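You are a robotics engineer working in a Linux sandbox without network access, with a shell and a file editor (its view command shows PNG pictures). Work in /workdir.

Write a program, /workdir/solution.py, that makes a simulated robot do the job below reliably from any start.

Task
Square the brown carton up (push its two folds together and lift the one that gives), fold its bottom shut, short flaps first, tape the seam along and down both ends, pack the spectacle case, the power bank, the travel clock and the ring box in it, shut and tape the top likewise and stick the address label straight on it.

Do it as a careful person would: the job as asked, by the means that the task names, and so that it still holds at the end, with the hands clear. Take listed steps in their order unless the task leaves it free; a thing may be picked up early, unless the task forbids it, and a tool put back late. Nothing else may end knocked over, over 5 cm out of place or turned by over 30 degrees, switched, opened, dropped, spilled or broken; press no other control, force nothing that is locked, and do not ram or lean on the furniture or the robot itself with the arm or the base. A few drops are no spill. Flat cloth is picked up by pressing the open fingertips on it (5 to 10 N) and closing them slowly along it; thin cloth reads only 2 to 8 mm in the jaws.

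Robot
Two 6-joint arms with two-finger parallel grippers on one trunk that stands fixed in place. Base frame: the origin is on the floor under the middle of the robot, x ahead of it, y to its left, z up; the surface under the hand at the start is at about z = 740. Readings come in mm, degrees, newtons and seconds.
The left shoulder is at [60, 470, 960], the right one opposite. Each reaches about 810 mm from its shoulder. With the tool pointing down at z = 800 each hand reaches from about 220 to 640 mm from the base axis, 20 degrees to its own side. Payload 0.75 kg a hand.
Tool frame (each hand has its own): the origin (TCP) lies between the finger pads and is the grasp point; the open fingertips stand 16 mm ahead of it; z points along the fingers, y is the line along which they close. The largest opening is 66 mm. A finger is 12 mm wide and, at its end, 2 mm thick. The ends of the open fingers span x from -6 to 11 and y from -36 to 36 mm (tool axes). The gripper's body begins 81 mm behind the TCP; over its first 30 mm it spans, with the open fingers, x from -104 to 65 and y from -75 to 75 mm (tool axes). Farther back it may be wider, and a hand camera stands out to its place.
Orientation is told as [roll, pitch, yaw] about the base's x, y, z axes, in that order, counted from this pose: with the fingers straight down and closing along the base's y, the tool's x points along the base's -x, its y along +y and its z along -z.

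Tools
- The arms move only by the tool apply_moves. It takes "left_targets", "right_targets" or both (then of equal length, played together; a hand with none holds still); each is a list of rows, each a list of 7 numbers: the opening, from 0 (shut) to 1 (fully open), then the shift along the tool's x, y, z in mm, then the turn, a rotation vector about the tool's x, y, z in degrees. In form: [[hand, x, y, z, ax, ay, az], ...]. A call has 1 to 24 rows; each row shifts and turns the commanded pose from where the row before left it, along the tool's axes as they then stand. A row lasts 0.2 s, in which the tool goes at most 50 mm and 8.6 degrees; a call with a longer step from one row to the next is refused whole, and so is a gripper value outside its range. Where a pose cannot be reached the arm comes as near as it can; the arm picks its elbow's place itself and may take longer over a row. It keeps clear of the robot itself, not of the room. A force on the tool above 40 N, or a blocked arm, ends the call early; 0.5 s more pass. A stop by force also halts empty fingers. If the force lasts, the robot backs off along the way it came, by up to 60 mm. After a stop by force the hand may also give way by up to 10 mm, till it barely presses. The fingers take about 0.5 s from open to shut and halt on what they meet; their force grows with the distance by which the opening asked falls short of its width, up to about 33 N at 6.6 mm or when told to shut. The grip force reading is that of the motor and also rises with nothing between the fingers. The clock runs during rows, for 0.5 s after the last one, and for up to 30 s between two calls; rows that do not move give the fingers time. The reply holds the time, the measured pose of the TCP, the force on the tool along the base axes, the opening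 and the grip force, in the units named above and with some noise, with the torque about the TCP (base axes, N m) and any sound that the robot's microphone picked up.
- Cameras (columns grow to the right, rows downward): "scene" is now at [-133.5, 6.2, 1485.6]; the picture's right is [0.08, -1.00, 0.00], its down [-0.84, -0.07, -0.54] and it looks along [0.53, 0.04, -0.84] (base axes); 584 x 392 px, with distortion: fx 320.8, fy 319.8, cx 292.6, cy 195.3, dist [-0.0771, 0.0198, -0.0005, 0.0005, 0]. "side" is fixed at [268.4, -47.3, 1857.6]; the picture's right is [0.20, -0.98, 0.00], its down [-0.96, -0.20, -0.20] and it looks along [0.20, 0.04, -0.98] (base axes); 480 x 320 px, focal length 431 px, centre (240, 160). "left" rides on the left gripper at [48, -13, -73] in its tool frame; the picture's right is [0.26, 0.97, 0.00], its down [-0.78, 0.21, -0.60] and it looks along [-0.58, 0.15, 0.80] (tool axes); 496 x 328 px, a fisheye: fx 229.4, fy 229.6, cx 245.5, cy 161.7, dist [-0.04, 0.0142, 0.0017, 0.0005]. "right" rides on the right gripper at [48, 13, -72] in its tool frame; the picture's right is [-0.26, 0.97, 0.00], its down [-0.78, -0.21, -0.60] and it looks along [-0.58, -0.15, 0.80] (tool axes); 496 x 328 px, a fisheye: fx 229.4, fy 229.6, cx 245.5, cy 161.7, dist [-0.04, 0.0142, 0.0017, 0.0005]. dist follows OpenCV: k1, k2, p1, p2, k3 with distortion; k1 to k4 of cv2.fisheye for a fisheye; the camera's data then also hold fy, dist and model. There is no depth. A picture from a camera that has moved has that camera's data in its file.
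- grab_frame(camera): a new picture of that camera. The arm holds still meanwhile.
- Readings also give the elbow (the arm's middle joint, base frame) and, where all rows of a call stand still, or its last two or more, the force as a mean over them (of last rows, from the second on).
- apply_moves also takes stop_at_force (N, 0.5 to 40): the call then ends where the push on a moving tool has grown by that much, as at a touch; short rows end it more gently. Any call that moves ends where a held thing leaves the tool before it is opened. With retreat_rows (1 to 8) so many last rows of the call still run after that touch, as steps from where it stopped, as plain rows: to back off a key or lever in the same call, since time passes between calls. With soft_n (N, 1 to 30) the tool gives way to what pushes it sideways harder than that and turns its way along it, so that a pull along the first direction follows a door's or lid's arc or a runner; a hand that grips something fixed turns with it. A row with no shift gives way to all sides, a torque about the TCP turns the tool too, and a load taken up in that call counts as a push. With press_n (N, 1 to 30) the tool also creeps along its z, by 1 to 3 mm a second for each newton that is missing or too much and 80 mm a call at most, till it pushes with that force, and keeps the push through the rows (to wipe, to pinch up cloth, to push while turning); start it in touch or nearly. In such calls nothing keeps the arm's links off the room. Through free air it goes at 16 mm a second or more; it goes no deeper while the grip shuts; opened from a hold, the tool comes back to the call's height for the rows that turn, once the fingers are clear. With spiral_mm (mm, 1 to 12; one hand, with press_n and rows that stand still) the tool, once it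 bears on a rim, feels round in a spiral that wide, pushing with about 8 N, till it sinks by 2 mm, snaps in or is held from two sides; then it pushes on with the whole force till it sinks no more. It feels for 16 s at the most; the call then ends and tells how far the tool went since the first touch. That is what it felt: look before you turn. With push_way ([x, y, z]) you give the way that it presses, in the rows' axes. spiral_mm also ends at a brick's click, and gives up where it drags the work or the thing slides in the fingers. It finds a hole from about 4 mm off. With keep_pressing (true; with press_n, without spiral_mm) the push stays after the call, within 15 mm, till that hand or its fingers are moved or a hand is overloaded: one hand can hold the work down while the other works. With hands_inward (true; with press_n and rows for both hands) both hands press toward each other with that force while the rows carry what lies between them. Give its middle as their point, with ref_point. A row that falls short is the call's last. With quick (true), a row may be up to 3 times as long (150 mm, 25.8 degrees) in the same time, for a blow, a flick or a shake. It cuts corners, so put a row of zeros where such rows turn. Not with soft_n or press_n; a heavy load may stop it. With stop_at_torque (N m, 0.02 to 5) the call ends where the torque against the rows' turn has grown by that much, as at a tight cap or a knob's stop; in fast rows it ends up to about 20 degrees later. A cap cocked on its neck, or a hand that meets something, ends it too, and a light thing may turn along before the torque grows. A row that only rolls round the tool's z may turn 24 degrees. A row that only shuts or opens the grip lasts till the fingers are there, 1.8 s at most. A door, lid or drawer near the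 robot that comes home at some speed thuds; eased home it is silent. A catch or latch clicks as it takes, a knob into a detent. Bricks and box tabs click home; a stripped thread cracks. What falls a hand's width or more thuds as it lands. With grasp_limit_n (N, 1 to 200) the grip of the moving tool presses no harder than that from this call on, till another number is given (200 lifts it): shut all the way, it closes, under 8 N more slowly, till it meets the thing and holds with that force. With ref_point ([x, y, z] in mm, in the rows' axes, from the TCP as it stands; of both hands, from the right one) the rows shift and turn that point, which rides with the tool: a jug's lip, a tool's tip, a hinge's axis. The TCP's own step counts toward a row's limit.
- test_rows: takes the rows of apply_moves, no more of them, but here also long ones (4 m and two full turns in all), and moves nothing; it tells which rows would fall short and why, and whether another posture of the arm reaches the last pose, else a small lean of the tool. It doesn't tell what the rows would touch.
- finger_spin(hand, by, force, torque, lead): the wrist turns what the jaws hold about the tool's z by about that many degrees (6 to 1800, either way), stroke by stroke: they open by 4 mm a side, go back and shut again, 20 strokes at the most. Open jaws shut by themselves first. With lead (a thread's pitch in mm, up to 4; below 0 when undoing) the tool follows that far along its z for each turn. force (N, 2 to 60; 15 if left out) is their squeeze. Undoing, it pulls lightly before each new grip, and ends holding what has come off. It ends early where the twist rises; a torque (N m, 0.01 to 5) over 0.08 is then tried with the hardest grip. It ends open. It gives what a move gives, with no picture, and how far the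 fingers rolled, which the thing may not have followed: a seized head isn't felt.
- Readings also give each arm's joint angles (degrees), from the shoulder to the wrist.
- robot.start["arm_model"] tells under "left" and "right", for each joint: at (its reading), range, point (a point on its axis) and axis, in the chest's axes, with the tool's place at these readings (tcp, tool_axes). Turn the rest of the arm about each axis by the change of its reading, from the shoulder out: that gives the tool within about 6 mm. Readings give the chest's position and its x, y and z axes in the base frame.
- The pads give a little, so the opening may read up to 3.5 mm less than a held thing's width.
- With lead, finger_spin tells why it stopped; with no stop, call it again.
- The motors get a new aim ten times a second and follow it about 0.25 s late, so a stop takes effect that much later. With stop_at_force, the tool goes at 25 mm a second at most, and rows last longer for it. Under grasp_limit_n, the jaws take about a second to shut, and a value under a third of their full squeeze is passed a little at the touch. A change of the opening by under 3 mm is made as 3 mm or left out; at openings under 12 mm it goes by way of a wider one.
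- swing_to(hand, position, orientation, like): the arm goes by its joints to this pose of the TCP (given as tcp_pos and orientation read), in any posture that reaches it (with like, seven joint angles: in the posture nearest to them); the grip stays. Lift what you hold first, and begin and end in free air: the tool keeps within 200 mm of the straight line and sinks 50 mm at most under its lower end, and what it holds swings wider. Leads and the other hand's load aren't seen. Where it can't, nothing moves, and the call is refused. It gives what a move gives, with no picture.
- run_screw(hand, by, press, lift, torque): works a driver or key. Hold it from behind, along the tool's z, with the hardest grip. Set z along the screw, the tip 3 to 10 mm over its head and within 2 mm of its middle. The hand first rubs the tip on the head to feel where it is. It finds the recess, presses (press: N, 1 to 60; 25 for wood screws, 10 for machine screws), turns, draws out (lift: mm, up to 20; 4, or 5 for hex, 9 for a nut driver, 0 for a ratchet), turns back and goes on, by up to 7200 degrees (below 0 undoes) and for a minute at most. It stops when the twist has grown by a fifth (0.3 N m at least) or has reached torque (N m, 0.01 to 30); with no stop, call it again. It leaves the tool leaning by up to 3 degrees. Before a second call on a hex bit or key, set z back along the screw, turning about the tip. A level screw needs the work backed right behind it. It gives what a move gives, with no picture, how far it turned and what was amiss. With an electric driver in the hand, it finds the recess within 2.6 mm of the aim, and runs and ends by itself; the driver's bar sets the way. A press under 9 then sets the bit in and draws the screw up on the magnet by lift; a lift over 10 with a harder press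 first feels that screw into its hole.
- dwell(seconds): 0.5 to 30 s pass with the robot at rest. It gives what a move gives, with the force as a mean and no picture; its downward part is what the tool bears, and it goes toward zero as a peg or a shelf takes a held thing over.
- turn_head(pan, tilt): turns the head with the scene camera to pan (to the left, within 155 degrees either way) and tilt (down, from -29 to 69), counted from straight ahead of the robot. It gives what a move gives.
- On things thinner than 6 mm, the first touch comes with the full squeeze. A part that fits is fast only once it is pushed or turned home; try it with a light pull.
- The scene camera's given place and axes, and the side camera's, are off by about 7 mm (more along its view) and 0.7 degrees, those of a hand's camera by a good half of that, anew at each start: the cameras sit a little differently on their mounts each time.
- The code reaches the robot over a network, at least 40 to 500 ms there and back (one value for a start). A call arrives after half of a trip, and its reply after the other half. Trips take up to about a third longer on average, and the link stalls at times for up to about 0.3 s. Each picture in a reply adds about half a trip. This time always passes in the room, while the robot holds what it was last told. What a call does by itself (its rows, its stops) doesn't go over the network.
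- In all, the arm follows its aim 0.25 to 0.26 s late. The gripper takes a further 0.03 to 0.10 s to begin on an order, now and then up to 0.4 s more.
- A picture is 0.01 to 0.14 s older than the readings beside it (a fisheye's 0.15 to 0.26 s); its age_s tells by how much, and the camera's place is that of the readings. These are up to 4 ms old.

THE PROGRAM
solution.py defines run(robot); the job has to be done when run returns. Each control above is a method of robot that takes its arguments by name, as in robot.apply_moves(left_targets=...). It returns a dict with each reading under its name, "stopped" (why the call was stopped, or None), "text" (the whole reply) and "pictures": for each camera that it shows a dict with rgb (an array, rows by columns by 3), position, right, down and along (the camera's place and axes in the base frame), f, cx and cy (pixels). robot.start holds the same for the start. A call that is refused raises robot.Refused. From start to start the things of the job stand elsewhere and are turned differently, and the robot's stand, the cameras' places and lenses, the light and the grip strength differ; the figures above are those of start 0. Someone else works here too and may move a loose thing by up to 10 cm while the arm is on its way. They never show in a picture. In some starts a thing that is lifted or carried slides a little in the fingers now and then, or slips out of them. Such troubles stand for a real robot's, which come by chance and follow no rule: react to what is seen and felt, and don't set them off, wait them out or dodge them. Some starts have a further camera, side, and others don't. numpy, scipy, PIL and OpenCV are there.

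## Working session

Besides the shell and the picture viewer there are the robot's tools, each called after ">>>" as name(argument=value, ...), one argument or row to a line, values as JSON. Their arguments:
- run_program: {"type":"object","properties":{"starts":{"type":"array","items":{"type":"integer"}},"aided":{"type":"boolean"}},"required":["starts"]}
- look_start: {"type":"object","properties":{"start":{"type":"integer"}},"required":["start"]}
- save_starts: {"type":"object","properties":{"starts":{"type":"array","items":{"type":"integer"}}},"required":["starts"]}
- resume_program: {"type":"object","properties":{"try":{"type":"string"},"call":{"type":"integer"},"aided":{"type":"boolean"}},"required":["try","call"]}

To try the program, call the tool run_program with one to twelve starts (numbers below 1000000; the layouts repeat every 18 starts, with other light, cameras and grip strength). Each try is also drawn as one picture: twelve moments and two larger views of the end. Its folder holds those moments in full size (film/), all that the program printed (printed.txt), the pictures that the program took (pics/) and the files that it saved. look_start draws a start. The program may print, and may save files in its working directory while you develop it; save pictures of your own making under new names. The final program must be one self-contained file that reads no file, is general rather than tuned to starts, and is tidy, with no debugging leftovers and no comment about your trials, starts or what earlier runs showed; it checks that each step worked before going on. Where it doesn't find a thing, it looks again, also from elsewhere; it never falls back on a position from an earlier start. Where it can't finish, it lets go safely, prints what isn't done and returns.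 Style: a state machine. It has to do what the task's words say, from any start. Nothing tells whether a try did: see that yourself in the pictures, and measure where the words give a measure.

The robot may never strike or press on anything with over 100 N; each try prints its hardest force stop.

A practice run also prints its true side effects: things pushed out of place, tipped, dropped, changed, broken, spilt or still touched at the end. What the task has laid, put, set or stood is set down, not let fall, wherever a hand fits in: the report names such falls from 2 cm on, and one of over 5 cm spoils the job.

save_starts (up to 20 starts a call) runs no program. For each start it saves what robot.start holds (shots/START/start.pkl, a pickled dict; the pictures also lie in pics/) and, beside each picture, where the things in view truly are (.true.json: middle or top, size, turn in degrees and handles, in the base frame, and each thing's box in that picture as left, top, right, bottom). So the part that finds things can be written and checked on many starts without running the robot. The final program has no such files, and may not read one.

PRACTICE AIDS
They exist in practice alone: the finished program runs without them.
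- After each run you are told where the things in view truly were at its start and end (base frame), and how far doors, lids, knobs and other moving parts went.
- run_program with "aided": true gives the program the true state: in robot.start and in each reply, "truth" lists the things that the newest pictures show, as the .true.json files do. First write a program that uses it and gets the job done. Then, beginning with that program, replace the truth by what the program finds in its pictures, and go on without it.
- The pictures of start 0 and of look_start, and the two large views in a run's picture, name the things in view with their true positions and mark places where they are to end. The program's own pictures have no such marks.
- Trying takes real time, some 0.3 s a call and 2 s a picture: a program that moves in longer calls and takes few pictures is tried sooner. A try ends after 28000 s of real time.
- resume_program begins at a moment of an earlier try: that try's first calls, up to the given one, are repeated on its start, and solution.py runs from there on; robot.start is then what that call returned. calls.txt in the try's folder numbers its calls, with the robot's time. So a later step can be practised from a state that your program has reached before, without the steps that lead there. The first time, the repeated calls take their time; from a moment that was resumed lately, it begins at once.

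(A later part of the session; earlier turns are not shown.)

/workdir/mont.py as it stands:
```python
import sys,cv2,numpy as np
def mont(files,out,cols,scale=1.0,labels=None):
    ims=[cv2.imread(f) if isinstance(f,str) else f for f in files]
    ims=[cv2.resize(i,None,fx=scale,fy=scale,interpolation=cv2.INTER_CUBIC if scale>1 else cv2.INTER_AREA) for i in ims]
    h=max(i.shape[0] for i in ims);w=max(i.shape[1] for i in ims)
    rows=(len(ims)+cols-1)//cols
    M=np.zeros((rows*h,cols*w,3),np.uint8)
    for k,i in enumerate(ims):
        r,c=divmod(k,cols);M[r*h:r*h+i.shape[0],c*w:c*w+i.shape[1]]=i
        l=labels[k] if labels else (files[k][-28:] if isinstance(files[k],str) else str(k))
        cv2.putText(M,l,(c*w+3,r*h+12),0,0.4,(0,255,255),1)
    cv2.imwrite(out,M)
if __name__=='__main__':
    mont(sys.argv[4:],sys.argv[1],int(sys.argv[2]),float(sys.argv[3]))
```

>>> run_program(
  starts=[1],
  aided=true,
)

```text
start 1: the program ran to its end; ended at 23 s after 16 calls; force stops 0; side effects: none; picture: runs/002_start1/film.png
truly, at the start (base frame, mm): brown carton middle [445.0, 45.0, 742.0], turned -90.0 degrees; spectacle case middle [370.0, 235.0, 757.0], turned -2.0 degrees; brown carton inside top [400.0, 45.0, 828.0], turned -90.0 degrees; power bank middle [486.0, 354.0, 751.0], turned -85.0 degrees; travel clock middle [381.0, 326.0, 753.0], turned 92.0 degrees; ring box middle [322.0, 421.0, 757.0], turned 148.0 degrees; address label middle [605.0, -410.0, 815.0], turned -90.0 degrees; brown carton front bottom flap middle [351.0, 45.0, 742.0], turned to 0.0 degrees (shut 90.0, open 0.0); brown carton back bottom flap middle [351.0, -125.0, 752.0], turned to 0.0 degrees (shut 90.0, open 0.0); brown carton left bottom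 flap middle [355.0, 80.0, 749.0], turned to 0.0 degrees (shut 90.0, open 0.0); brown carton back wall middle [445.0, -125.0, 752.0], turned to 178.0 degrees (shut 90.0, open 0.0); brown carton left wall middle [445.0, 80.0, 749.0], turned to 2.0 degrees (shut 90.0, open 0.0); brown carton front top flap middle [539.0, 45.0, 742.0], turned to 0.0 degrees (shut 90.0, open 0.0); brown carton left top flap middle [535.0, 80.0, 749.0], turned to 0.0 degrees (shut 90.0, open 0.0); brown carton back top flap middle [539.0, -125.0, 752.0], turned to 0.0 degrees (shut 90.0, open 0.0); red tape gun middle [411.0, -396.0, 769.0], turned 45.0 degrees
truly, at the end (base frame, mm): brown carton middle [445.0, 45.0, 742.0], turned -90.0 degrees; spectacle case middle [370.0, 235.0, 757.0], turned -2.0 degrees; brown carton inside top [400.0, 45.0, 828.0], turned -90.0 degrees; power bank middle [486.0, 354.0, 751.0], turned -85.0 degrees; travel clock middle [381.0, 326.0, 753.0], turned 92.0 degrees; ring box middle [322.0, 421.0, 757.0], turned 148.0 degrees; address label middle [605.0, -410.0, 815.0], turned -90.0 degrees; red tape gun middle [411.0, -396.0, 769.0], turned 45.0 degrees; label feeder middle [631.0, -410.0, 777.0], turned -90.0 degrees; brown carton right wall middle [445.0, -160.0, 745.0], turned to 2.0 degrees (shut 90.0, open 0.0); brown carton right bottom flap middle [355.0, -160.0, 745.0], turned to -0.0 degrees (shut 90.0, open 0.0); brown carton back wall middle [445.0, -125.0, 752.0], turned to 178.0 degrees (shut 90.0, open 0.0); brown carton back bottom flap middle [351.0, -125.0, 752.0], turned to 0.0 degrees (shut 90.0, open 0.0); brown carton back top flap middle [539.0, -125.0, 752.0], turned to 0.0 degrees (shut 90.0, open 0.0); brown carton left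 wall middle [445.0, 80.0, 749.0], turned to 2.0 degrees (shut 90.0, open 0.0); brown carton left top flap middle [535.0, 80.0, 749.0], turned to 0.0 degrees (shut 90.0, open 0.0)
truly, parts that move: brown carton front bottom flap turns from 90 (shut) to 0 (open) degrees: 0 at the start, 0 to 0 on the way, 0 at the end; brown carton back bottom flap turns from 90 (shut) to 0 (open) degrees: 0 at the start, 0 to 0 on the way, 0 at the end; brown carton left bottom flap turns from 90 (shut) to 0 (open) degrees: 0 at the start, 0 to 0 on the way, 0 at the end; brown carton back wall turns from 90 (shut) to 0 (open) degrees: 178 at the start, 178 to 178 on the way, 178 at the end; brown carton left wall turns from 90 (shut) to 0 (open) degrees: 2 at the start, 2 to 2 on the way, 2 at the end; brown carton front top flap turns from 90 (shut) to 0 (open) degrees: 0 at the start, 0 to 0 on the way, 0 at the end; brown carton left top flap turns from 90 (shut) to 0 (open) degrees: 0 at the start, 0 to 0 on the way, 0 at the end; brown carton back top flap turns from 90 (shut) to 0 (open) degrees: 0 at the start, 0 to 0 on the way, 0 at the end
e': 'brown carton left top flap', 'centre': [535.0, 80.0, 749.0], 'handles': [[570.0, 80.0, 749.0]], 'moves': 'turns', 'axis': [0.0, 1.0, -0.03], 'pivot': [492.0, 80.0, 749.0], 'now': 0.0, 'shut_open': [90.0, 0.0]}], 'pictures': {}}
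t: 18.5
left_tcp_pos: [446.4, 426.5, 978.1]
left_orientation: [0.2, 1.5, 0.0]
left_contact_force: [6.4, -1.4, -0.7]
left_mean force: [6.84, -1.03, -1.03]
left_ft_torque: [0.07, 0.09, 0.05]
left_width: 66.0
left_grip_force: 0.0
left_joint angles: [6.4, 8.4, 0.0, 95.2, 0.0, 78.0, 6.3]
left_elbow: [162.1, 458.9, 1248.0]
right_tcp_pos: [287.2, -182.0, 943.1]
right_orientation: [-1.2, 1.2, 0.2]
right_contact_force: [0.1, -0.3, -6.6]
right_mean force: [0.01, -0.65, -6.71]
right_ft_torque: [0.17, -0.2, 0.06]
right_width: 66.0
right_grip_force: 0.1
right_joint angles: [51.7, 6.5, 0.0, 104.7, 0.2, 70.6, 51.4]
right_elbow: [118.0, -397.0, 1251.0]
chest position: [-0.0, -0.1, 960.2]
chest axes: [[1.0, 0.0, 0.0], [0.0, 1.0, 0.0], [0.0, 0.0, 1.0]]
head pan, tilt: [-6.1, 53.2]
t: 20.0
left_tcp_pos: [446.3, 426.6, 978.3]
left_orientation: [0.2, 1.5, 0.0]
left_contact_force: [6.2, -0.2, 0.0]
left_ft_torque: [0.04, 0.09, 0.0]
left_width: 66.0
left_grip_force: 0.1
left_joint angles: [6.4, 8.3, 0.0, 95.2, 0.0, 78.0, 6.3]
left_elbow: [162.1, 458.9, 1248.0]
right_tcp_pos: [287.3, -181.7, 943.6]
right_orientation: [-1.2, 1.2, 0.2]
right_contact_force: [0.7, 1.3, -5.5]
right_ft_torque: [0.18, -0.15, 0.04]
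right_width: 66.0
right_grip_force: 0.1
right_joint angles: [51.7, 6.5, 0.0, 104.6, 0.2, 70.6, 51.4]
right_elbow: [118.0, -397.0, 1251.0]
chest position: [-0.0, -0.1, 960.2]
chest axes: [[1.0, 0.0, 0.0], [0.0, 1.0, 0.0], [0.0, 0.0, 1.0]]
head pan, tilt: [0.0, 45.1]
dict_keys([])
taken
dict_keys(['stopped', 'text', 'taken', 'truth', 'pictures'])
dict_keys(['scene'])
t: 22.5
left_tcp_pos: [446.3, 426.5, 978.5]
left_orientation: [0.2, 1.5, 0.0]
left_contact_force: [6.5, 0.1, -1.0]
left_ft_torque: [0.04, 0.08, -0.01]
left_width: 66.0
left_grip_force: 0.1
left_joint angles: [6.4, 8.3, 0.0, 95.2, 0.0, 78.0, 6.3]
left_elbow: [162.1, 458.9, 1248.0]
right_tcp_pos: [429.7, -378.3, 900.4]
right_orientation: [0.0, 0.2, -0.1]
right_contact_force: [2.3, 1.2, 5.1]
right_ft_torque: [-0.03, 0.28, -0.04]
right_width: 66.0
right_grip_force: 0.1
right_joint angles: [13.9, 11.4, 0.0, 107.0, 0.1, 61.9, 13.9]
right_elbow: [174.2, -442.2, 1241.9]
chest position: [-0.0, -0.1, 960.2]
chest axes: [[1.0, 0.0, 0.0], [0.0, 1.0, 0.0], [0.0, 0.0, 1.0]]
head pan, tilt: [0.0, 45.1]
```

```bash
cd /workdir; ls -R runs | head -60; cut -c1-600 runs/002_start1/printed.txt | head -80; cat runs/002_start1/calls.txt
```

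```text
runs:
002_start1

runs/002_start1:
calls.txt
film
film.png
pics
printed.txt
solution.py

runs/002_start1/film:
00_0s.png
01_0s.png
02_6s.png
03_6s.png
04_12s.png
05_12s.png
06_17s.png
07_17s.png
08_20s.png
09_20s.png
10_23s.png
11_23s.png

runs/002_start1/pics:
000_left.json
000_left.png
000_right.json
000_right.png
000_scene.json
000_scene.png
000_side.json
000_side.png
017_scene.json
017_scene.png
019_right.json
019_right.png
/workdir/runs/002_start1
['Refused', 'start']
{'name': 'brown carton', 'centre': [445.0, 45.0, 742.0], 'size': [240.0, 101.0, 4.0], 'yaw': -90.0, 'tilt': 0, 'foot_top_z': [740.0, 743.0]}
{'name': 'spectacle case', 'centre': [370.0, 235.0, 757.0], 'size': [145.0, 54.0, 34.0], 'yaw': -2.0, 'tilt': 0, 'foot_top_z': [740.0, 774.0]}
{'name': 'brown carton inside', 'top': [400.0, 45.0, 828.0], 'size': [228.0, 158.0], 'yaw': -90.0}
{'name': 'power bank', 'centre': [486.0, 354.0, 751.0], 'size': [92.0, 44.0, 22.0], 'yaw': -85.0, 'tilt': 0, 'foot_top_z': [740.0, 762.0]}
{'name': 'travel clock', 'centre': [381.0, 326.0, 753.0], 'size': [55.0, 55.0, 26.0], 'yaw': 92.0, 'tilt': 0, 'foot_top_z': [740.0, 766.0]}
{'name': 'ring box', 'centre': [322.0, 421.0, 757.0], 'size': [50.0, 50.0, 34.0], 'yaw': 148.0, 'tilt': 0, 'foot_top_z': [740.0, 774.0]}
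{'name': 'address label', 'centre': [605.0, -410.0, 815.0], 'size': [76.0, 114.0, 0.0], 'yaw': -90.0, 'tilt': 0, 'foot_top_z': [814.0, 816.0]}
{'name': 'brown carton front bottom flap', 'centre': [351.0, 45.0, 742.0], 'handles': [[316.0, 84.0, 742.0]], 'moves': 'turns', 'axis': [0.0, 1.0, 0.0], 'pivot': [394.0, 45.0, 742.0], 'now': 0.0, 'shut_open': [90.0, 0.0]}
{'name': 'brown carton back bottom flap', 'centre': [351.0, -125.0, 752.0], 'handles': [[316.0, -164.0, 752.0]], 'moves': 'turns', 'axis': [0.0, -1.0, 0.0], 'pivot': [394.0, -125.0, 752.0], 'now': 0.0, 'shut_open': [90.0, 0.0]}
{'name': 'brown carton left bottom flap', 'centre': [355.0, 80.0, 749.0], 'handles': [[320.0, 53.0, 750.0]], 'moves': 'turns', 'axis': [0.0, -1.0, 0.03], 'pivot': [398.0, 80.0, 749.0], 'now': 0.0, 'shut_open': [90.0, 0.0]}
{'name': 'brown carton back wall', 'centre': [445.0, -125.0, 752.0], 'moves': 'turns', 'axis': [-1.0, 0.0, 0.0], 'pivot': [445.0, -245.0, 750.0], 'now': 178.0, 'shut_open': [90.0, 0.0]}
{'name': 'brown carton left wall', 'centre': [445.0, 80.0, 749.0], 'moves': 'turns', 'axis': [-1.0, 0.0, 0.0], 'pivot': [445.0, -5.0, 750.0], 'now': 2.0, 'shut_open': [90.0, 0.0]}
{'name': 'brown carton front top flap', 'centre': [539.0, 45.0, 742.0], 'handles': [[574.0, 45.0, 742.0]], 'moves': 'turns', 'axis': [0.0, -1.0, 0.0], 'pivot': [496.0, 45.0, 742.0], 'now': 0.0, 'shut_open': [90.0, 0.0]}
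{'name': 'brown carton left top flap', 'centre': [535.0, 80.0, 749.0], 'handles': [[570.0, 80.0, 749.0]], 'moves': 'turns', 'axis': [0.0, 1.0, -0.03], 'pivot': [492.0, 80.0, 749.0], 'now': 0.0, 'shut_open': [90.0, 0.0]}
{'name': 'brown carton back top flap', 'centre': [539.0, -125.0, 752.0], 'handles': [[574.0, -125.0, 752.0]], 'moves': 'turns', 'axis': [0.0, 1.0, 0.0], 'pivot': [496.0, -125.0, 752.0], 'now': 0.0, 'shut_open': [90.0, 0.0]}
{'name': 'red tape gun', 'centre': [411.0, -396.0, 769.0], 'size': [307.0, 125.0, 58.0], 'yaw': 45.0, 'tilt': 0, 'foot_top_z': [740.0, 798.0], 'handles': [[357.0, -474.0, 769.0]]}
t: 2.3
left_tcp_pos: [447.4, 425.4, 977.1]
left_orientation: [0.3, 1.7, -0.1]
left_contact_force: [13.7, -3.0, 1.4]
left_ft_torque: [0.13, 0.25, 0.0]
left_width: 66.0
left_grip_force: 0.0
left_joint angles: [6.6, 8.8, 0.0, 94.9, -0.1, 78.2, 6.4]
left_elbow: [164.2, 458.2, 1246.8]
right_tcp_pos: [288.9, -176.5, 948.5]
right_orientation: [-1.0, 1.0, 0.0]
right_contact_force: [7.6, 10.1, 1.6]
right_ft_torque: [-0.23, 0.1, 0.01]
right_width: 66.0
right_grip_force: 0.0
right_joint angles: [52.0, 6.9, 0.0, 103.1, 0.2, 71.4, 51.8]
right_elbow: [118.9, -395.0, 1250.9]
left joints allow a turn about the tool's z of: [180.0, -160.0]
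right joints allow a turn about the tool's z of: [120.0, -220.0]
chest position: [-0.0, -0.1, 960.2]
chest axes: [[1.0, 0.0, 0.0], [0.0, 1.0, 0.0], [0.0, 0.0, 1.0]]
head pan, tilt: [-6.1, 53.2]
dict_keys(['stopped', 'text', 't', 'left_tcp_pos', 'left_orientation', 'left_contact_force', 'left_ft_torque', 'left_width', 'left_grip_force', 'left_joint angles', 'left_elbow', 'right_tcp_pos', 'right_orientation', 'right_contact_force', 'right_ft_torque', 'right_width', 'right_grip_force', 'right_joint angles', 'right_elbow', "left joints allow a turn about the tool's z of", "right joints allow a turn about the tool's z of", 'chest position', 'chest axes', 'head pan, tilt', 'truth', 'pictures'])
dict_keys([])
4.0 [288.6, -177.2, 948.1] [-1.0, 1.0, 0.0] [447.2, 426.1, 977.2] [6.6, 10.4, 0.4] dict_keys([])
5.5 [288.5, -177.5, 948.0] [-1.0, 1.0, 0.0] [447.1, 426.2, 977.3] [6.4, 8.2, -0.3] dict_keys([])
7.0 [288.4, -177.6, 948.0] [-1.0, 1.0, 0.0] [446.9, 426.2, 977.3] [5.3, 8.2, -0.5] dict_keys([])
8.5 [289.1, -178.0, 929.2] [0.4, -0.1, 0.1] [446.8, 426.3, 977.4] [1.7, 2.9, 5.1]
10.0 [286.3, -183.7, 942.4] [-1.4, 1.3, 0.0] [446.7, 426.3, 977.6] [-1.2, -0.4, -6.4]
11.5 [289.8, -179.7, 928.5] [0.4, -0.1, 0.1] [446.7, 426.7, 977.5] [0.4, 2.9, 5.4]
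13.1 [286.3, -183.8, 942.3] [-1.4, 1.3, 0.1] [446.6, 426.7, 977.6] [-0.4, -1.7, -6.7]
14.6 [289.4, -179.4, 929.7] [0.4, -0.1, 0.1] [446.6, 426.8, 977.8] [2.2, 1.2, 4.5]
16.2 [286.9, -182.8, 941.9] [-1.4, 1.3, 0.1] [446.5, 426.8, 977.9] [-0.3, -1.4, -7.4]
{'stopped': None, 'text': 'right hand would fall short: row 1 (row 1: the arm is stretched; short by 130.0 mm and 0.0 degrees; no clear posture reaches the last pose from here)', 'right hand would fall short': 'row 1 (row 1: the arm is stretched; short by 130.0 mm and 0.0 degrees; no clear posture reaches the last pose from here)', 'truth': [{'name': 'brown carton', 'centre': [445.0, 45.0, 742.0], 'size': [240.0, 101.0, 4.0], 'yaw': -90.0, 'tilt': 0, 'foot_top_z': [740.0, 743.0]}, {'name': 'spectacle case', 'centre': [370.0, 235.0, 757.0], 'size': [145.0, 54.0, 34.0], 'yaw': -2.0, 'tilt': 0, '
t: 18.5
left_tcp_pos: [446.4, 426.5, 978.1]
left_orientation: [0.2, 1.5, 0.0]
left_contact_force: [6.4, -1.4, -0.7]
left_mean force: [6.84, -1.03, -1.03]
left_ft_torque: [0.07, 0.09, 0.05]
left_width: 66.0
left_grip_force: 0.0
left_joint angles: [6.4, 8.4, 0.0, 95.2, 0.0, 78.0, 6.3]
left_elbow: [162.1, 458.9, 1248.0]
right_tcp_pos: [287.2, -182.0, 943.1]
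right_orientation: [-1.2, 1.2, 0.2]
right_contact_force: [0.1, -0.3, -6.6]
right_mean force: [0.01, -0.65, -6.71]
right_ft_torque: [0.17, -0.2, 0.06]
right_width: 66.0
right_grip_force: 0.1
right_joint angles: [51.7, 6.5, 0.0, 104.7, 0.2, 70.6, 51.4]
right_elbow: [118.0, -397.0, 1251.0]
chest position: [-0.0, -0.1, 960.2]
chest axes: [[1.0, 0.0, 0.0], [0.0, 1.0, 0.0], [0.0, 0.0, 1.0]]
head pan, tilt: [-6.1, 53.2]
t: 20.0
left_tcp_pos: [446.3, 426.6, 978.3]
left_orientation: [0.2, 1.5, 0.0]
left_contact_force: [6.2, -0.2, 0.0]
left_ft_torque: [0.04, 0.09, 0.0]
left_width: 66.0
1 2.3 s apply_moves
2 4.0 s apply_moves
3 5.5 s apply_moves
4 7.0 s apply_moves
5 8.5 s apply_moves
6 10.0 s apply_moves
7 11.5 s apply_moves
8 13.1 s apply_moves
9 14.6 s apply_moves
10 16.2 s apply_moves
11 16.6 s test_rows
12 18.5 s dwell
13 20.0 s turn_head
14 20.5 s grab_frame
15 22.5 s swing_to
16 22.9 s grab_frame
```

View /workdir/runs/002_start1/film.png

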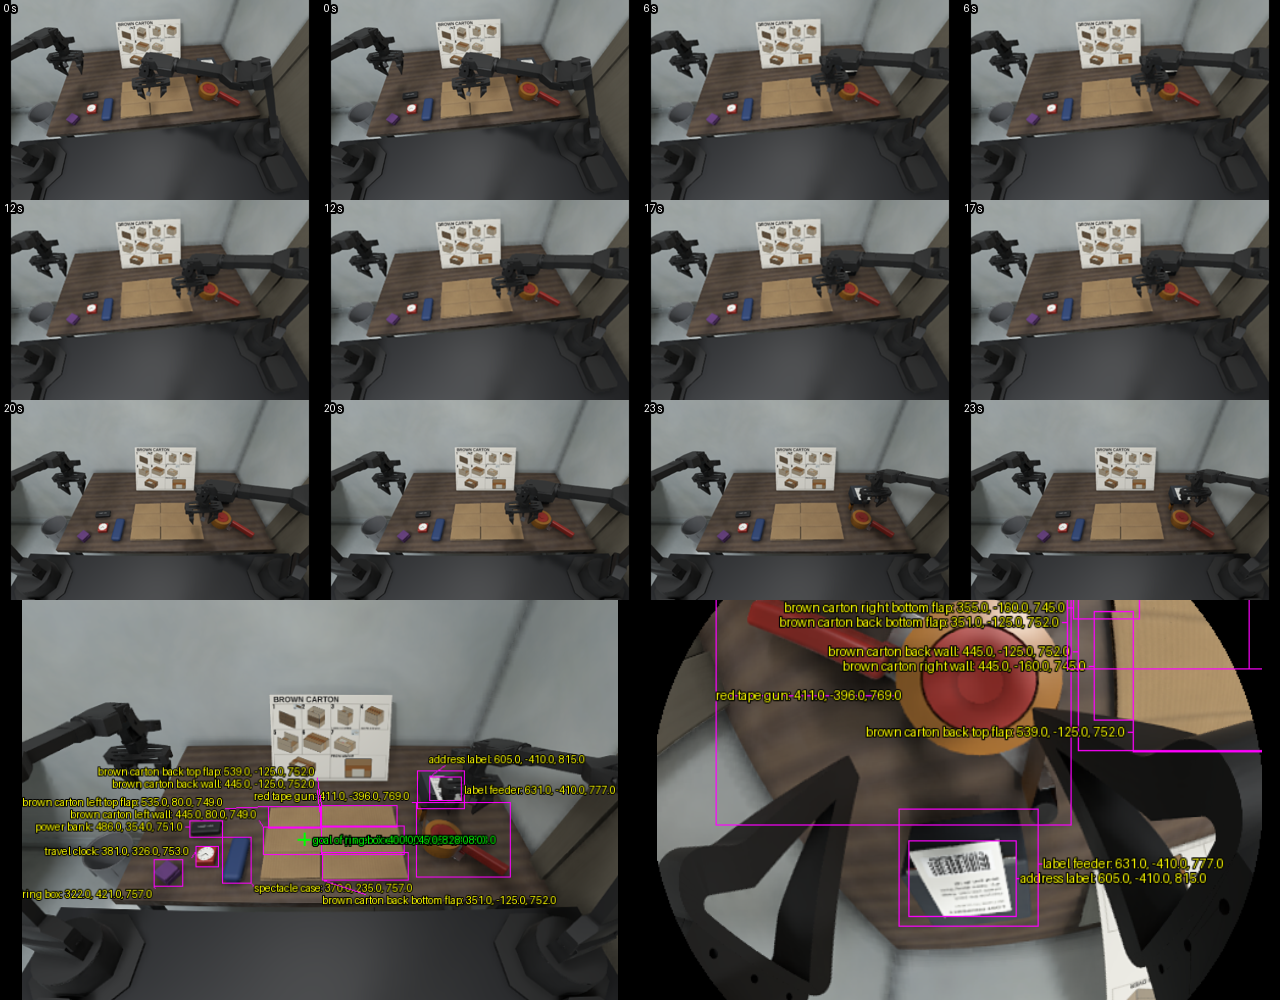

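```bash
cd /workdir; mkdir -p src; cat > src/kin.py <<'E'
import math
import re
import cv2
import numpy as np
from scipy.optimize import least_squares
from scipy.spatial.transform import Rotation

X, Y, Z = np.eye(3)
DOWN = np.diag([-1.0, 1.0, -1.0])
SIDE = {"left": 1.0, "right": -1.0}


def vec(*v):
    return np.array(v, float)


def unit(v):
    return np.asarray(v, float) / max(np.linalg.norm(v), 1e-12)


def rot(axis, degrees):
    return cv2.Rodrigues(unit(axis) * math.radians(degrees))[0]


def rotvec(R):
    return np.degrees(Rotation.from_matrix(R).as_rotvec())


def from_rotvec(v):
    return cv2.Rodrigues(np.radians(np.asarray(v, float)))[0]


def pose(p, R=None):
    T = np.eye(4)
    T[:3, 3] = p
    if R is not None:
        T[:3, :3] = R
    return T


def inv(T):
    return pose(-T[:3, :3].T @ T[:3, 3], T[:3, :3].T)


def apply(T, p):
    return np.asarray(p, float) @ T[:3, :3].T + T[:3, 3]


def from_rpy(rpy):
    return rot(Z, rpy[2]) @ rot(Y, rpy[1]) @ rot(X, rpy[0]) @ DOWN


def to_rpy(R):
    return Rotation.from_matrix(R @ DOWN.T).as_euler("xyz", degrees=True)


def aim(z, y):
    """Tool axes with the fingers along z, closing as nearly along y as can be."""
    z = unit(z)
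    y = unit(np.asarray(y, float) - z * np.dot(y, z))
    return np.column_stack([np.cross(y, z), y, z])


def blend(A, B, s):
    R = A[:3, :3] @ from_rotvec(s * rotvec(A[:3, :3].T @ B[:3, :3]))
    return pose(A[:3, 3] + s * (B[:3, 3] - A[:3, 3]), R)


def wrap(a, period=360.0):
    return (a + period / 2) % period - period / 2


UPPER, FORE, HAND = vec(59.55, 0, 300.0), 300.0, 199.8
LOW = vec(-175, -104, 2, -175, -105, -175)
HIGH = vec(175, 70, 178, 175, 126, 175)
FLANGE = np.column_stack([-Z, Y, X])


class Kinematics:
    """One arm; joints are waist, shoulder, elbow, forearm roll, wrist pitch, wrist roll."""

    def __init__(self, name):
        self.shoulder = vec(60, 470 * SIDE[name], 960)
        s = -SIDE[name]
        self.sign = vec(s, 1, 1, s, 1, s)

    def chain(self, q):
        a = np.asarray(q) * self.sign
        R1 = rot(Z, a[0])
        R2 = R1 @ rot(Y, a[1])
        R3 = R2 @ rot(Y, a[2] - 90)
        R4 = R3 @ rot(X, a[3])
        R5 = R4 @ rot(Y, a[4])
        R6 = R5 @ rot(X, a[5])
        elbow = self.shoulder + R2 @ UPPER
        wrist = elbow + FORE * R3[:, 0]
        points = [self.shoulder, self.shoulder, elbow, wrist, wrist, wrist]
        axes = np.array([Z, R1[:, 1], R1[:, 1], R3[:, 0], R4[:, 1], R5[:, 0]]) * self.sign[:, None]
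        return pose(wrist + HAND * R6[:, 0], R6 @ FLANGE), points, axes

    def fk(self, q):
        return self.chain(q)[0]

    def jacobian(self, q):
        T, points, axes = self.chain(q)
        return np.vstack([np.cross(axes, T[:3, 3] - np.array(points)).T, axes.T])

    def ik(self, T, near):
        """The elbow-up joints nearest to near, and by how many mm the wrist is out of reach."""
        w = T[:3, 3] - HAND * T[:3, 2] - self.shoulder
        a0 = math.degrees(math.atan2(w[1], w[0]))
        r, L = math.hypot(w[0], w[1]), np.linalg.norm(UPPER)
        d = math.hypot(r, w[2])
        short = max(0.0, d - (L + FORE - 0.01))
        d -= short
        lift = math.atan2(w[2], r) + math.acos(np.clip((L * L + d * d - FORE ** 2) / (2 * L * d), -1, 1))
        inner = math.acos(np.clip((L * L + FORE ** 2 - d * d) / (2 * L * FORE), -1, 1))
        lean = math.degrees(math.atan2(UPPER[0], UPPER[2]))
        a1 = 90 - math.degrees(lift) - lean
        a2 = 180 - math.degrees(inner) + lean
        M = (rot(Z, a0) @ rot(Y, a1 + a2 - 90)).T @ T[:3, :3] @ FLANGE.T
        a4 = math.degrees(math.acos(np.clip(M[0, 0], -1, 1)))
        a3 = math.degrees(math.atan2(M[1, 0], -M[2, 0]))
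        a5 = math.degrees(math.atan2(M[0, 1], M[0, 2]))
        options = [vec(a0, a1, a2, a3, a4, a5), vec(a0, a1, a2, a3 + 180, -a4, a5 + 180)]
        options = [near + wrap(o * self.sign - near) for o in options]
        return min(options, key=lambda o: np.abs(o - near).sum()), short
E
cat > src/e1.py <<'E'
import pickle
def run(robot):
    rng=np.random.default_rng(0)
    r=robot.start
    K={h:Kinematics(h) for h in SIDE}
    def meas(r,h): return pose(r[h+'_tcp_pos'],from_rpy(r[h+'_orientation']))
    cmd={h:meas(r,h) for h in SIDE}
    log=[]
    def strip(r): return {k:v for k,v in r.items() if k not in('pictures','text')}
    def go(**tg):
        n=1
        for h,T in tg.items():
            n=max(n,int(np.ceil(np.linalg.norm(T[:3,3]-cmd[h][:3,3])/25)),int(np.ceil(np.linalg.norm(rotvec(cmd[h][:3,:3].T@T[:3,:3]))/6)))
        rows={}
        for h,T in tg.items():
            A=cmd[h];L=[]
            for i in range(1,n+1):
                B=blend(A,T,i/n);D=inv(cmd[h])@B;cmd[h]=B
                L.append([1.0,*map(float,D[:3,3]),*map(float,rotvec(D[:3,:3]))])
            rows[h+'_targets']=L+[[1.0,0,0,0,0,0,0]]*3
        n+=3
        for i in range(0,n,24):
            r=robot.apply_moves(**{k:v[i:i+24] for k,v in rows.items()})
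            if r['stopped']: print(r['stopped'])
        log.append(({h:cmd[h].copy() for h in SIDE},strip(r)))
        return r
    log.append(({h:cmd[h].copy() for h in SIDE},strip(r)))
    def look(p,at,y,h='right'):
        # camera at p looking at 'at'
        s=SIDE[h]
        C=np.column_stack([[.26*s,.97,0],[-.78,.21*s,-.6],[-.58,.15*s,.8]]);C=aim(C[:,2],C[:,1])
        Rc=aim(np.array(at)-p,y);R=Rc@C.T
        return pose(np.array(p)-R@vec(48,-13*s,-72),R)
    for i in range(25):
        go(**{h:pose(vec(380,300*SIDE[h],1000)+rng.uniform(-70,70,3),from_rpy(rng.uniform(-20,20,3))) for h in SIDE})
    for i in range(12):
        go(**{h:cmd[h]@pose(rng.uniform(-6,6,3),from_rotvec(rng.uniform(-1,1,3))) for h in SIDE})
    for p,rpy in [((470,-350,850),(0,0,0)),((450,-440,850),(0,0,0)),((400,-440,860),(0,-10,0)),((500,-330,850),(0,20,0)),((470,-260,790),(30,0,60)),((520,-300,850),(0,-30,0)),((600,-60,920),(10,-25,0)),((600,-60,1000),(10,-40,0))]:
        r=go(right=pose(p,from_rpy(rpy)));print(r['right_tcp_pos'],r['right_joint angles'])
        robot.grab_frame(camera='right')
    pickle.dump(log,open('log.pkl','wb'))
E
cat > mk.sh <<'E'
#!/bin/bash
cd /workdir; out=""; for f in "$@"; do out="$out src/$f.py"; done
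python3 - $out <<'P'
import sys
open('solution.py','w').write('\n\n'.join(open(f).read().strip('\n')+'\n' for f in sys.argv[1:]))
P
python3 -m py_compile solution.py
E
chmod +x mk.sh; ./mk.sh kin e1; python3 -c "
from solution import *
import pickle
d=pickle.load(open('shots/0/start.pkl','rb'))
for h in SIDE:
    k=Kinematics(h);q=np.delete(d['arm_model'][h]['at'],2);T=k.fk(q);print(T[:3,3],to_rpy(T[:3,:3]),d[h+'_tcp_pos'],d[h+'_orientation'],k.ik(T,q),q)
"
```

```text
[382.82709539 282.74885013 994.00062344] [ 0.26119683  0.47273016 -0.14693389] [382.9, 282.7, 994.2] [0.3, 0.4, -0.1] (array([3.011e+01, 4.200e+00, 9.754e+01, 1.000e-02, 7.880e+01, 2.996e+01]), 0.0) [3.011e+01 4.200e+00 9.754e+01 1.000e-02 7.880e+01 2.996e+01]
[286.67903586 -35.3942138  950.11600854] [-0.66929724  0.5317357   0.16429411] [286.9, -35.3, 950.2] [-0.7, 0.5, 0.1] (array([62.39, 28.73, 69.81,  0.16, 82.3 , 62.2 ]), 0.0) [62.39 28.73 69.81  0.16 82.3  62.2 ]
```

>>> run_program(
  starts=[1],
  aided=true,
)

```text
start 1: the program ran to its end; ended at 121 s after 53 calls; force stops 0; side effects: none; picture: runs/003_start1/film.png
truly, at the start (base frame, mm): brown carton middle [445.0, 45.0, 742.0], turned -90.0 degrees; spectacle case middle [370.0, 235.0, 757.0], turned -2.0 degrees; brown carton inside top [400.0, 45.0, 828.0], turned -90.0 degrees; power bank middle [486.0, 354.0, 751.0], turned -85.0 degrees; travel clock middle [381.0, 326.0, 753.0], turned 92.0 degrees; ring box middle [322.0, 421.0, 757.0], turned 148.0 degrees; address label middle [605.0, -410.0, 815.0], turned -90.0 degrees; brown carton front bottom flap middle [351.0, 45.0, 742.0], turned to 0.0 degrees (shut 90.0, open 0.0); brown carton back bottom flap middle [351.0, -125.0, 752.0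], turned to 0.0 degrees (shut 90.0, open 0.0); brown carton left bottom flap middle [355.0, 80.0, 749.0], turned to 0.0 degrees (shut 90.0, open 0.0); brown carton back wall middle [445.0, -125.0, 752.0], turned to 178.0 degrees (shut 90.0, open 0.0); brown carton left wall middle [445.0, 80.0, 749.0], turned to 2.0 degrees (shut 90.0, open 0.0); brown carton front top flap middle [539.0, 45.0, 742.0], turned to 0.0 degrees (shut 90.0, open 0.0); brown carton left top flap middle [535.0, 80.0, 749.0], turned to 0.0 degrees (shut 90.0, open 0.0); brown carton back top flap middle [539.0, -125.0, 752.0], turned to 0.0 degrees (shut 90.0, open 0.0); red tape gun middle [411.0, -396.0, 769.0], turned 45.0 degrees
truly, at the end (base frame, mm): brown carton middle [445.0, 45.0, 742.0], turned -90.0 degrees; spectacle case middle [370.0, 235.0, 757.0], turned -2.0 degrees; brown carton inside top [400.0, 45.0, 828.0], turned -90.0 degrees; power bank middle [486.0, 354.0, 751.0], turned -85.0 degrees; travel clock middle [381.0, 326.0, 753.0], turned 92.0 degrees; ring box middle [322.0, 421.0, 757.0], turned 148.0 degrees; address label middle [605.0, -410.0, 815.0], turned -90.0 degrees; brown carton back top flap middle [539.0, -125.0, 752.0], turned to 0.0 degrees (shut 90.0, open 0.0); carton leaflet middle [814.0, -40.0, 873.0], turned -90.0 degrees; brown carton front top flap middle [539.0, 45.0, 742.0], turned to 0.0 degrees (shut 90.0, open 0.0); brown carton left top flap middle [535.0, 80.0, 749.0], turned to 0.0 degrees (shut 90.0, open 0.0); brown carton back wall middle [445.0, -125.0, 752.0], turned to 178.0 degrees (shut 90.0, open 0.0); brown carton left bottom flap middle [355.0, 80.0, 749.0], turned to 0.0 degrees (shut 90.0, open 0.0); brown carton left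 wall middle [445.0, 80.0, 749.0], turned to 2.0 degrees (shut 90.0, open 0.0); brown carton front bottom flap middle [351.0, 45.0, 742.0], turned to 0.0 degrees (shut 90.0, open 0.0); brown carton back bottom flap middle [351.0, -125.0, 752.0], turned to 0.0 degrees (shut 90.0, open 0.0)
truly, parts that move: brown carton front bottom flap turns from 90 (shut) to 0 (open) degrees: 0 at the start, 0 to 0 on the way, 0 at the end; brown carton back bottom flap turns from 90 (shut) to 0 (open) degrees: 0 at the start, 0 to 0 on the way, 0 at the end; brown carton left bottom flap turns from 90 (shut) to 0 (open) degrees: 0 at the start, 0 to 0 on the way, 0 at the end; brown carton back wall turns from 90 (shut) to 0 (open) degrees: 178 at the start, 178 to 178 on the way, 178 at the end; brown carton left wall turns from 90 (shut) to 0 (open) degrees: 2 at the start, 2 to 2 on the way, 2 at the end; brown carton front top flap turns from 90 (shut) to 0 (open) degrees: 0 at the start, 0 to 0 on the way, 0 at the end; brown carton left top flap turns from 90 (shut) to 0 (open) degrees: 0 at the start, 0 to 0 on the way, 0 at the end; brown carton back top flap turns from 90 (shut) to 0 (open) degrees: 0 at the start, 0 to 0 on the way, 0 at the end
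[467.4, -346.0, 847.2] [16.3, 23.6, 0.0, 99.6, 1.7, 56.8, 15.1]
[447.2, -434.8, 837.6] [4.5, 19.8, 0.0, 108.3, 1.7, 53.4, 3.7]
[399.6, -437.5, 852.3] [5.3, 5.7, 0.0, 126.9, 0.5, 38.5, 5.0]
[498.7, -331.0, 850.1] [15.0, 41.7, 0.0, 69.0, 6.0, 88.4, 13.7]
[468.3, -259.2, 791.8] [17.8, 47.8, 0.0, 73.0, 22.6, 81.1, -49.9]
[516.6, -300.2, 839.2] [25.1, 23.2, 0.0, 108.0, -28.5, 25.1, 48.9]
[600.4, -63.7, 922.7] [39.0, 63.2, 0.0, 15.5, -7.4, 75.5, 37.6]
[599.1, -62.3, 979.4] [42.0, 47.6, 0.0, 39.4, -19.9, 58.7, 43.7]
```

```bash
cd /workdir; ls runs/003_start1/pics | grep right.png; python3 mont.py v/a.png 2 2 $(ls runs/003_start1/pics/*_right.png | sed -n 2,7p); python3 mont.py v/b.png 2 2 $(ls runs/003_start1/pics/*_right.png | sed -n 8,9p)
cat > an1.py <<'E'
import sys;sys.path.insert(0,'src')
from kin import *
import pickle
np.set_printoptions(precision=2,suppress=True,linewidth=200)
L=pickle.load(open(sys.argv[1],'rb'))
for h in SIDE:
    k=Kinematics(h);E=[];TT=[];prev=None
    print(h,L[0][1][h+'_tcp_pos'],L[0][1][h+'_orientation'])
    for cmd,r in L[:38]:
        q=np.delete(r[h+'_joint angles'],2);T=pose(r[h+'_tcp_pos'],from_rpy(r[h+'_orientation']));q,_=k.ik(T,q)
        qc,_=k.ik(cmd[h],q);J=k.jacobian(q)
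        tau=J[:3].T@r[h+'_contact_force']/1000+J[3:].T@r[h+'_ft_torque']
        if prev is not None and h=='right': print(qc-prev,qc-q,tau)
        prev=qc;E.append(qc-q);TT.append(tau)
    E=np.array(E)[1:];TT=np.array(TT)[1:]
    for j in range(6):
        c=np.polyfit(E[:,j],TT[:,j],1);print(j,c,np.std(TT[:,j]-np.polyval(c,E[:,j])))
E
python3 an1.py runs/003_start1/log.pkl
```

```text
000_right.png
055_right.png
058_right.png
061_right.png
063_right.png
066_right.png
068_right.png
071_right.png
073_right.png
left [446.8, 345.3, 984.2] [0.3, 0.6, -0.1]
0 [-0.15 -0.2 ] 0.4258326390191146
1 [0.03 0.29] 0.8359356612654828
2 [-5.37 -0.6 ] 1.7899736281199201
3 [ 0.06 -0.01] 0.23809596042288717
4 [ 1.44 -0.84] 1.83672945596181
5 [-0.04 -0.01] 0.024389461046120237
right [288.3, -20.6, 948.4] [-0.8, 0.4, 0.1]
[-42.65 -27.22  32.45  21.89  -7.26 -25.5 ] [ 0.3  -1.06  0.43 -0.71 -0.16  0.28] [-1.07 -0.14 -3.6   0.17 -2.72  0.03]
[ 14.12   3.54   8.71 -32.     2.27  -6.65] [ 0.32  0.91  0.28 -0.85  0.11  0.11] [-0.3  -1.41 -1.59 -0.31  0.04  0.01]
[-14.9   -2.98  -0.3   19.23 -13.02  -6.97] [ 0.33 -1.07 -0.1  -0.94 -0.05  0.65] [-0.19  0.4  -2.4   0.04 -1.55 -0.02]
[ -2.93 -11.08   7.8    6.11  -6.77 -19.84] [ 0.68 -0.9  -0.14 -1.16 -0.07  1.08] [-0.27 -0.18 -3.66  0.37 -2.03  0.03]
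[  3.75  -9.67   7.51 -12.06  -0.58  32.  ] [ 0.9  -0.61 -0.02 -1.54  0.32  1.35] [-0.67 -0.24 -3.27 -0.15 -1.84  0.02]
[ 25.57  25.38 -26.8  -14.48  29.37  -6.2 ] [ 0.35  1.27 -0.93 -0.71  0.21 -0.08] [-0.59  0.58  3.65  0.19  1.91  0.01]
[-22.88   2.13 -15.17  11.45   1.96 -18.08] [ 0.15  1.04 -1.05 -0.71  0.53 -0.18] [0.26 1.3  4.56 0.05 2.54 0.03]
[ 1.33 19.89 -7.68 16.42  4.04 -4.37] [ 0.44  0.65 -0.63 -0.36  0.12  0.23] [ 0.7   1.5   4.83 -0.55  2.88  0.03]
[  7.4  -18.38  18.86 -15.59 -20.51   7.01] [ 0.37 -1.19 -0.02 -0.81 -0.03  0.24] [-0.62 -0.33 -4.09 -0.16 -2.58 -0.01]
[ -4.59   9.19 -28.92  -4.46  44.04  27.14] [ 0.35  1.18 -1.38 -0.6   0.76  0.48] [ 0.21  1.05  4.01  0.28  2.2  -0.06]
[ -4.57  -8.43  32.21  -3.36 -39.19 -19.46] [ 0.08 -1.18 -0.11 -0.93  0.2   0.16] [ 0.09 -0.11 -3.48 -0.09 -2.28  0.03]
[ -6.17   3.28 -15.81  17.21  16.28   9.13] [ 0.14  0.87 -1.14 -0.75  0.35  0.57] [ 0.89  1.71  4.63 -0.23  2.28 -0.06]
[ 12.78 -31.58  51.71  -7.35 -40.76 -11.96] [ 0.79 -0.64  0.07 -1.26  0.28  1.09] [-0.38 -0.47 -3.85 -0.01 -1.94  0.05]
[ 12.8   17.93 -39.2  -14.16  27.42  10.25] [ 0.43  1.01 -0.79 -0.61  0.45  0.1 ] [-1.12  1.21  4.44  0.02  2.32  0.  ]
[-21.96  18.1  -20.06  32.59  19.1  -14.81] [ 0.47  0.6  -0.84 -0.59  0.33  0.51] [ 1.04  0.55  3.47 -0.36  2.28  0.04]
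[ 19.14 -24.56  33.77 -26.92 -33.4   24.92] [ 0.45 -0.86  0.44 -0.85 -0.04  0.55] [ 0.06 -0.51 -3.94 -0.15 -2.19 -0.01]
[-11.64  26.46 -29.78   0.26  28.06  -0.32] [ 0.1   0.8  -0.97 -0.9   0.6   0.26] [ 0.01  0.88  4.03  0.23  2.4  -0.05]
[  2.71 -38.05  57.34   2.77 -51.19  -4.48] [ 0.47 -0.7  -0.1  -1.17  0.47  0.48] [ 0.01 -0.35 -3.54 -0.05 -1.73  0.01]
[-10.64  -2.39 -22.2    6.9   40.2   -1.89] [ 0.75  0.49 -1.02 -1.06  0.24  0.78] [0.38 1.1  2.58 0.04 0.59 0.02]
[  7.2   11.1    8.05   8.83 -17.59 -30.63] [ 0.13  0.9  -0.26 -0.85  0.34  0.39] [ 0.28 -1.21 -1.3   0.29  0.04  0.01]
[  2.91  12.01 -10.59  -3.65 -11.38  29.34] [ 0.22  0.93 -1.01 -1.13  0.12  0.64] [-0.06  0.98  4.2  -0.27  2.56  0.02]
[  0.08  12.61 -38.17  -7.22  50.62   8.98] [ 0.25  0.82 -0.55 -0.87  0.1   0.41] [-0.06  0.95  4.33 -0.1   2.58 -0.05]
[ -2.88   2.13  14.78   7.42 -18.83 -33.37] [ 0.17  1.11 -0.4  -0.68  0.3   0.25] [-0.18 -1.74 -1.96  0.12 -0.27  0.04]
[ -6.43 -17.43   4.49  -3.17  -8.16   1.4 ] [ 0.48 -0.95 -0.48 -0.93  0.32  0.75] [-0.44 -0.83 -4.34  0.09 -2.53 -0.02]
[-0.15  2.55 18.37 12.34 -5.64 -6.39] [ 0.58  0.98 -0.26 -0.83  0.    0.77] [-0.08 -1.75 -2.32  0.36 -0.31  0.  ]
[ 0.74 -0.13  1.11  0.47 -1.82  0.04] [ 0.45  0.77  0.08 -0.61 -0.33  0.68] [-0.19 -1.43 -1.74  0.18 -0.12 -0.05]
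[ 0.51  1.24 -1.62  0.08  1.   -0.25] [ 0.46  0.87 -1.14 -0.83  0.59  0.61] [ 0.65  0.7   3.76 -0.52  1.84 -0.01]
[-0.85 -1.4   2.16  0.96 -1.15 -0.58] [ 0.27 -0.62  0.13 -1.02 -0.07  0.75] [-0.17 -0.44 -2.95  0.49 -1.42  0.02]
[-0.01 -0.7   1.17  0.95 -0.96 -0.34] [ 0.26 -0.97  0.21 -0.66 -0.16  0.4 ] [-1.16 -0.31 -4.08  0.26 -2.29  0.01]
[ 0.15  0.75 -0.44 -0.8  -0.64 -0.21] [ 0.34 -0.26 -0.22 -1.01 -0.29  0.47] [-0.72  0.44  0.   -0.23 -0.03  0.09]
[-0.63  0.15  1.34  0.98 -1.29 -1.65] [ 0.18 -0.07 -0.09 -0.96 -0.04  0.63] [-0.14 -0.62 -2.44  0.41 -0.99  0.04]
[-0.79  0.15 -1.01  0.41  1.97 -1.26] [ 0.14  0.1  -1.05 -0.82  0.19  0.47] [ 0.95  1.51  3.08 -0.32  0.93 -0.01]
[ 1.04 -0.2   0.25 -0.75  0.23  0.56] [ 0.29 -0.09 -0.68 -0.81  0.32  0.73] [ 0.08  1.11  1.11 -0.18 -0.1  -0.01]
[-0.53  0.46 -0.78 -1.14 -0.03  0.65] [ 0.16  0.37 -0.85 -1.27  0.28  0.92] [ 0.81  0.95  3.19 -0.24  1.45  0.02]
[ 1.26 -0.66  0.99 -0.63 -0.44  1.01] [ 0.47 -0.27  0.06 -1.14 -0.15  0.99] [-0.58 -0.2  -1.92  0.14 -1.11 -0.  ]
[ 0.41 -0.76 -0.24 -0.34  0.65  1.05] [ 0.45 -0.87 -0.34 -1.06  0.39  0.98] [-0.59  0.48 -2.01  0.15 -1.88  0.03]
[ 0.02  1.31 -1.13  0.69  0.75  0.08] [ 0.28  0.53 -0.98 -0.73  0.63  0.91] [ 0.68  1.03  3.87 -0.58  1.79 -0.03]
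0 [-0.71  0.19] 0.5466474828973616
1 [0.26 0.14] 0.9239847047223512
2 [-5.96 -2.52] 1.622374025876316
3 [-0.13 -0.13] 0.2687191428027489
4 [ 3.38 -0.64] 1.6341649590697422
5 [-0.    0.01] 0.03256154296088207
```

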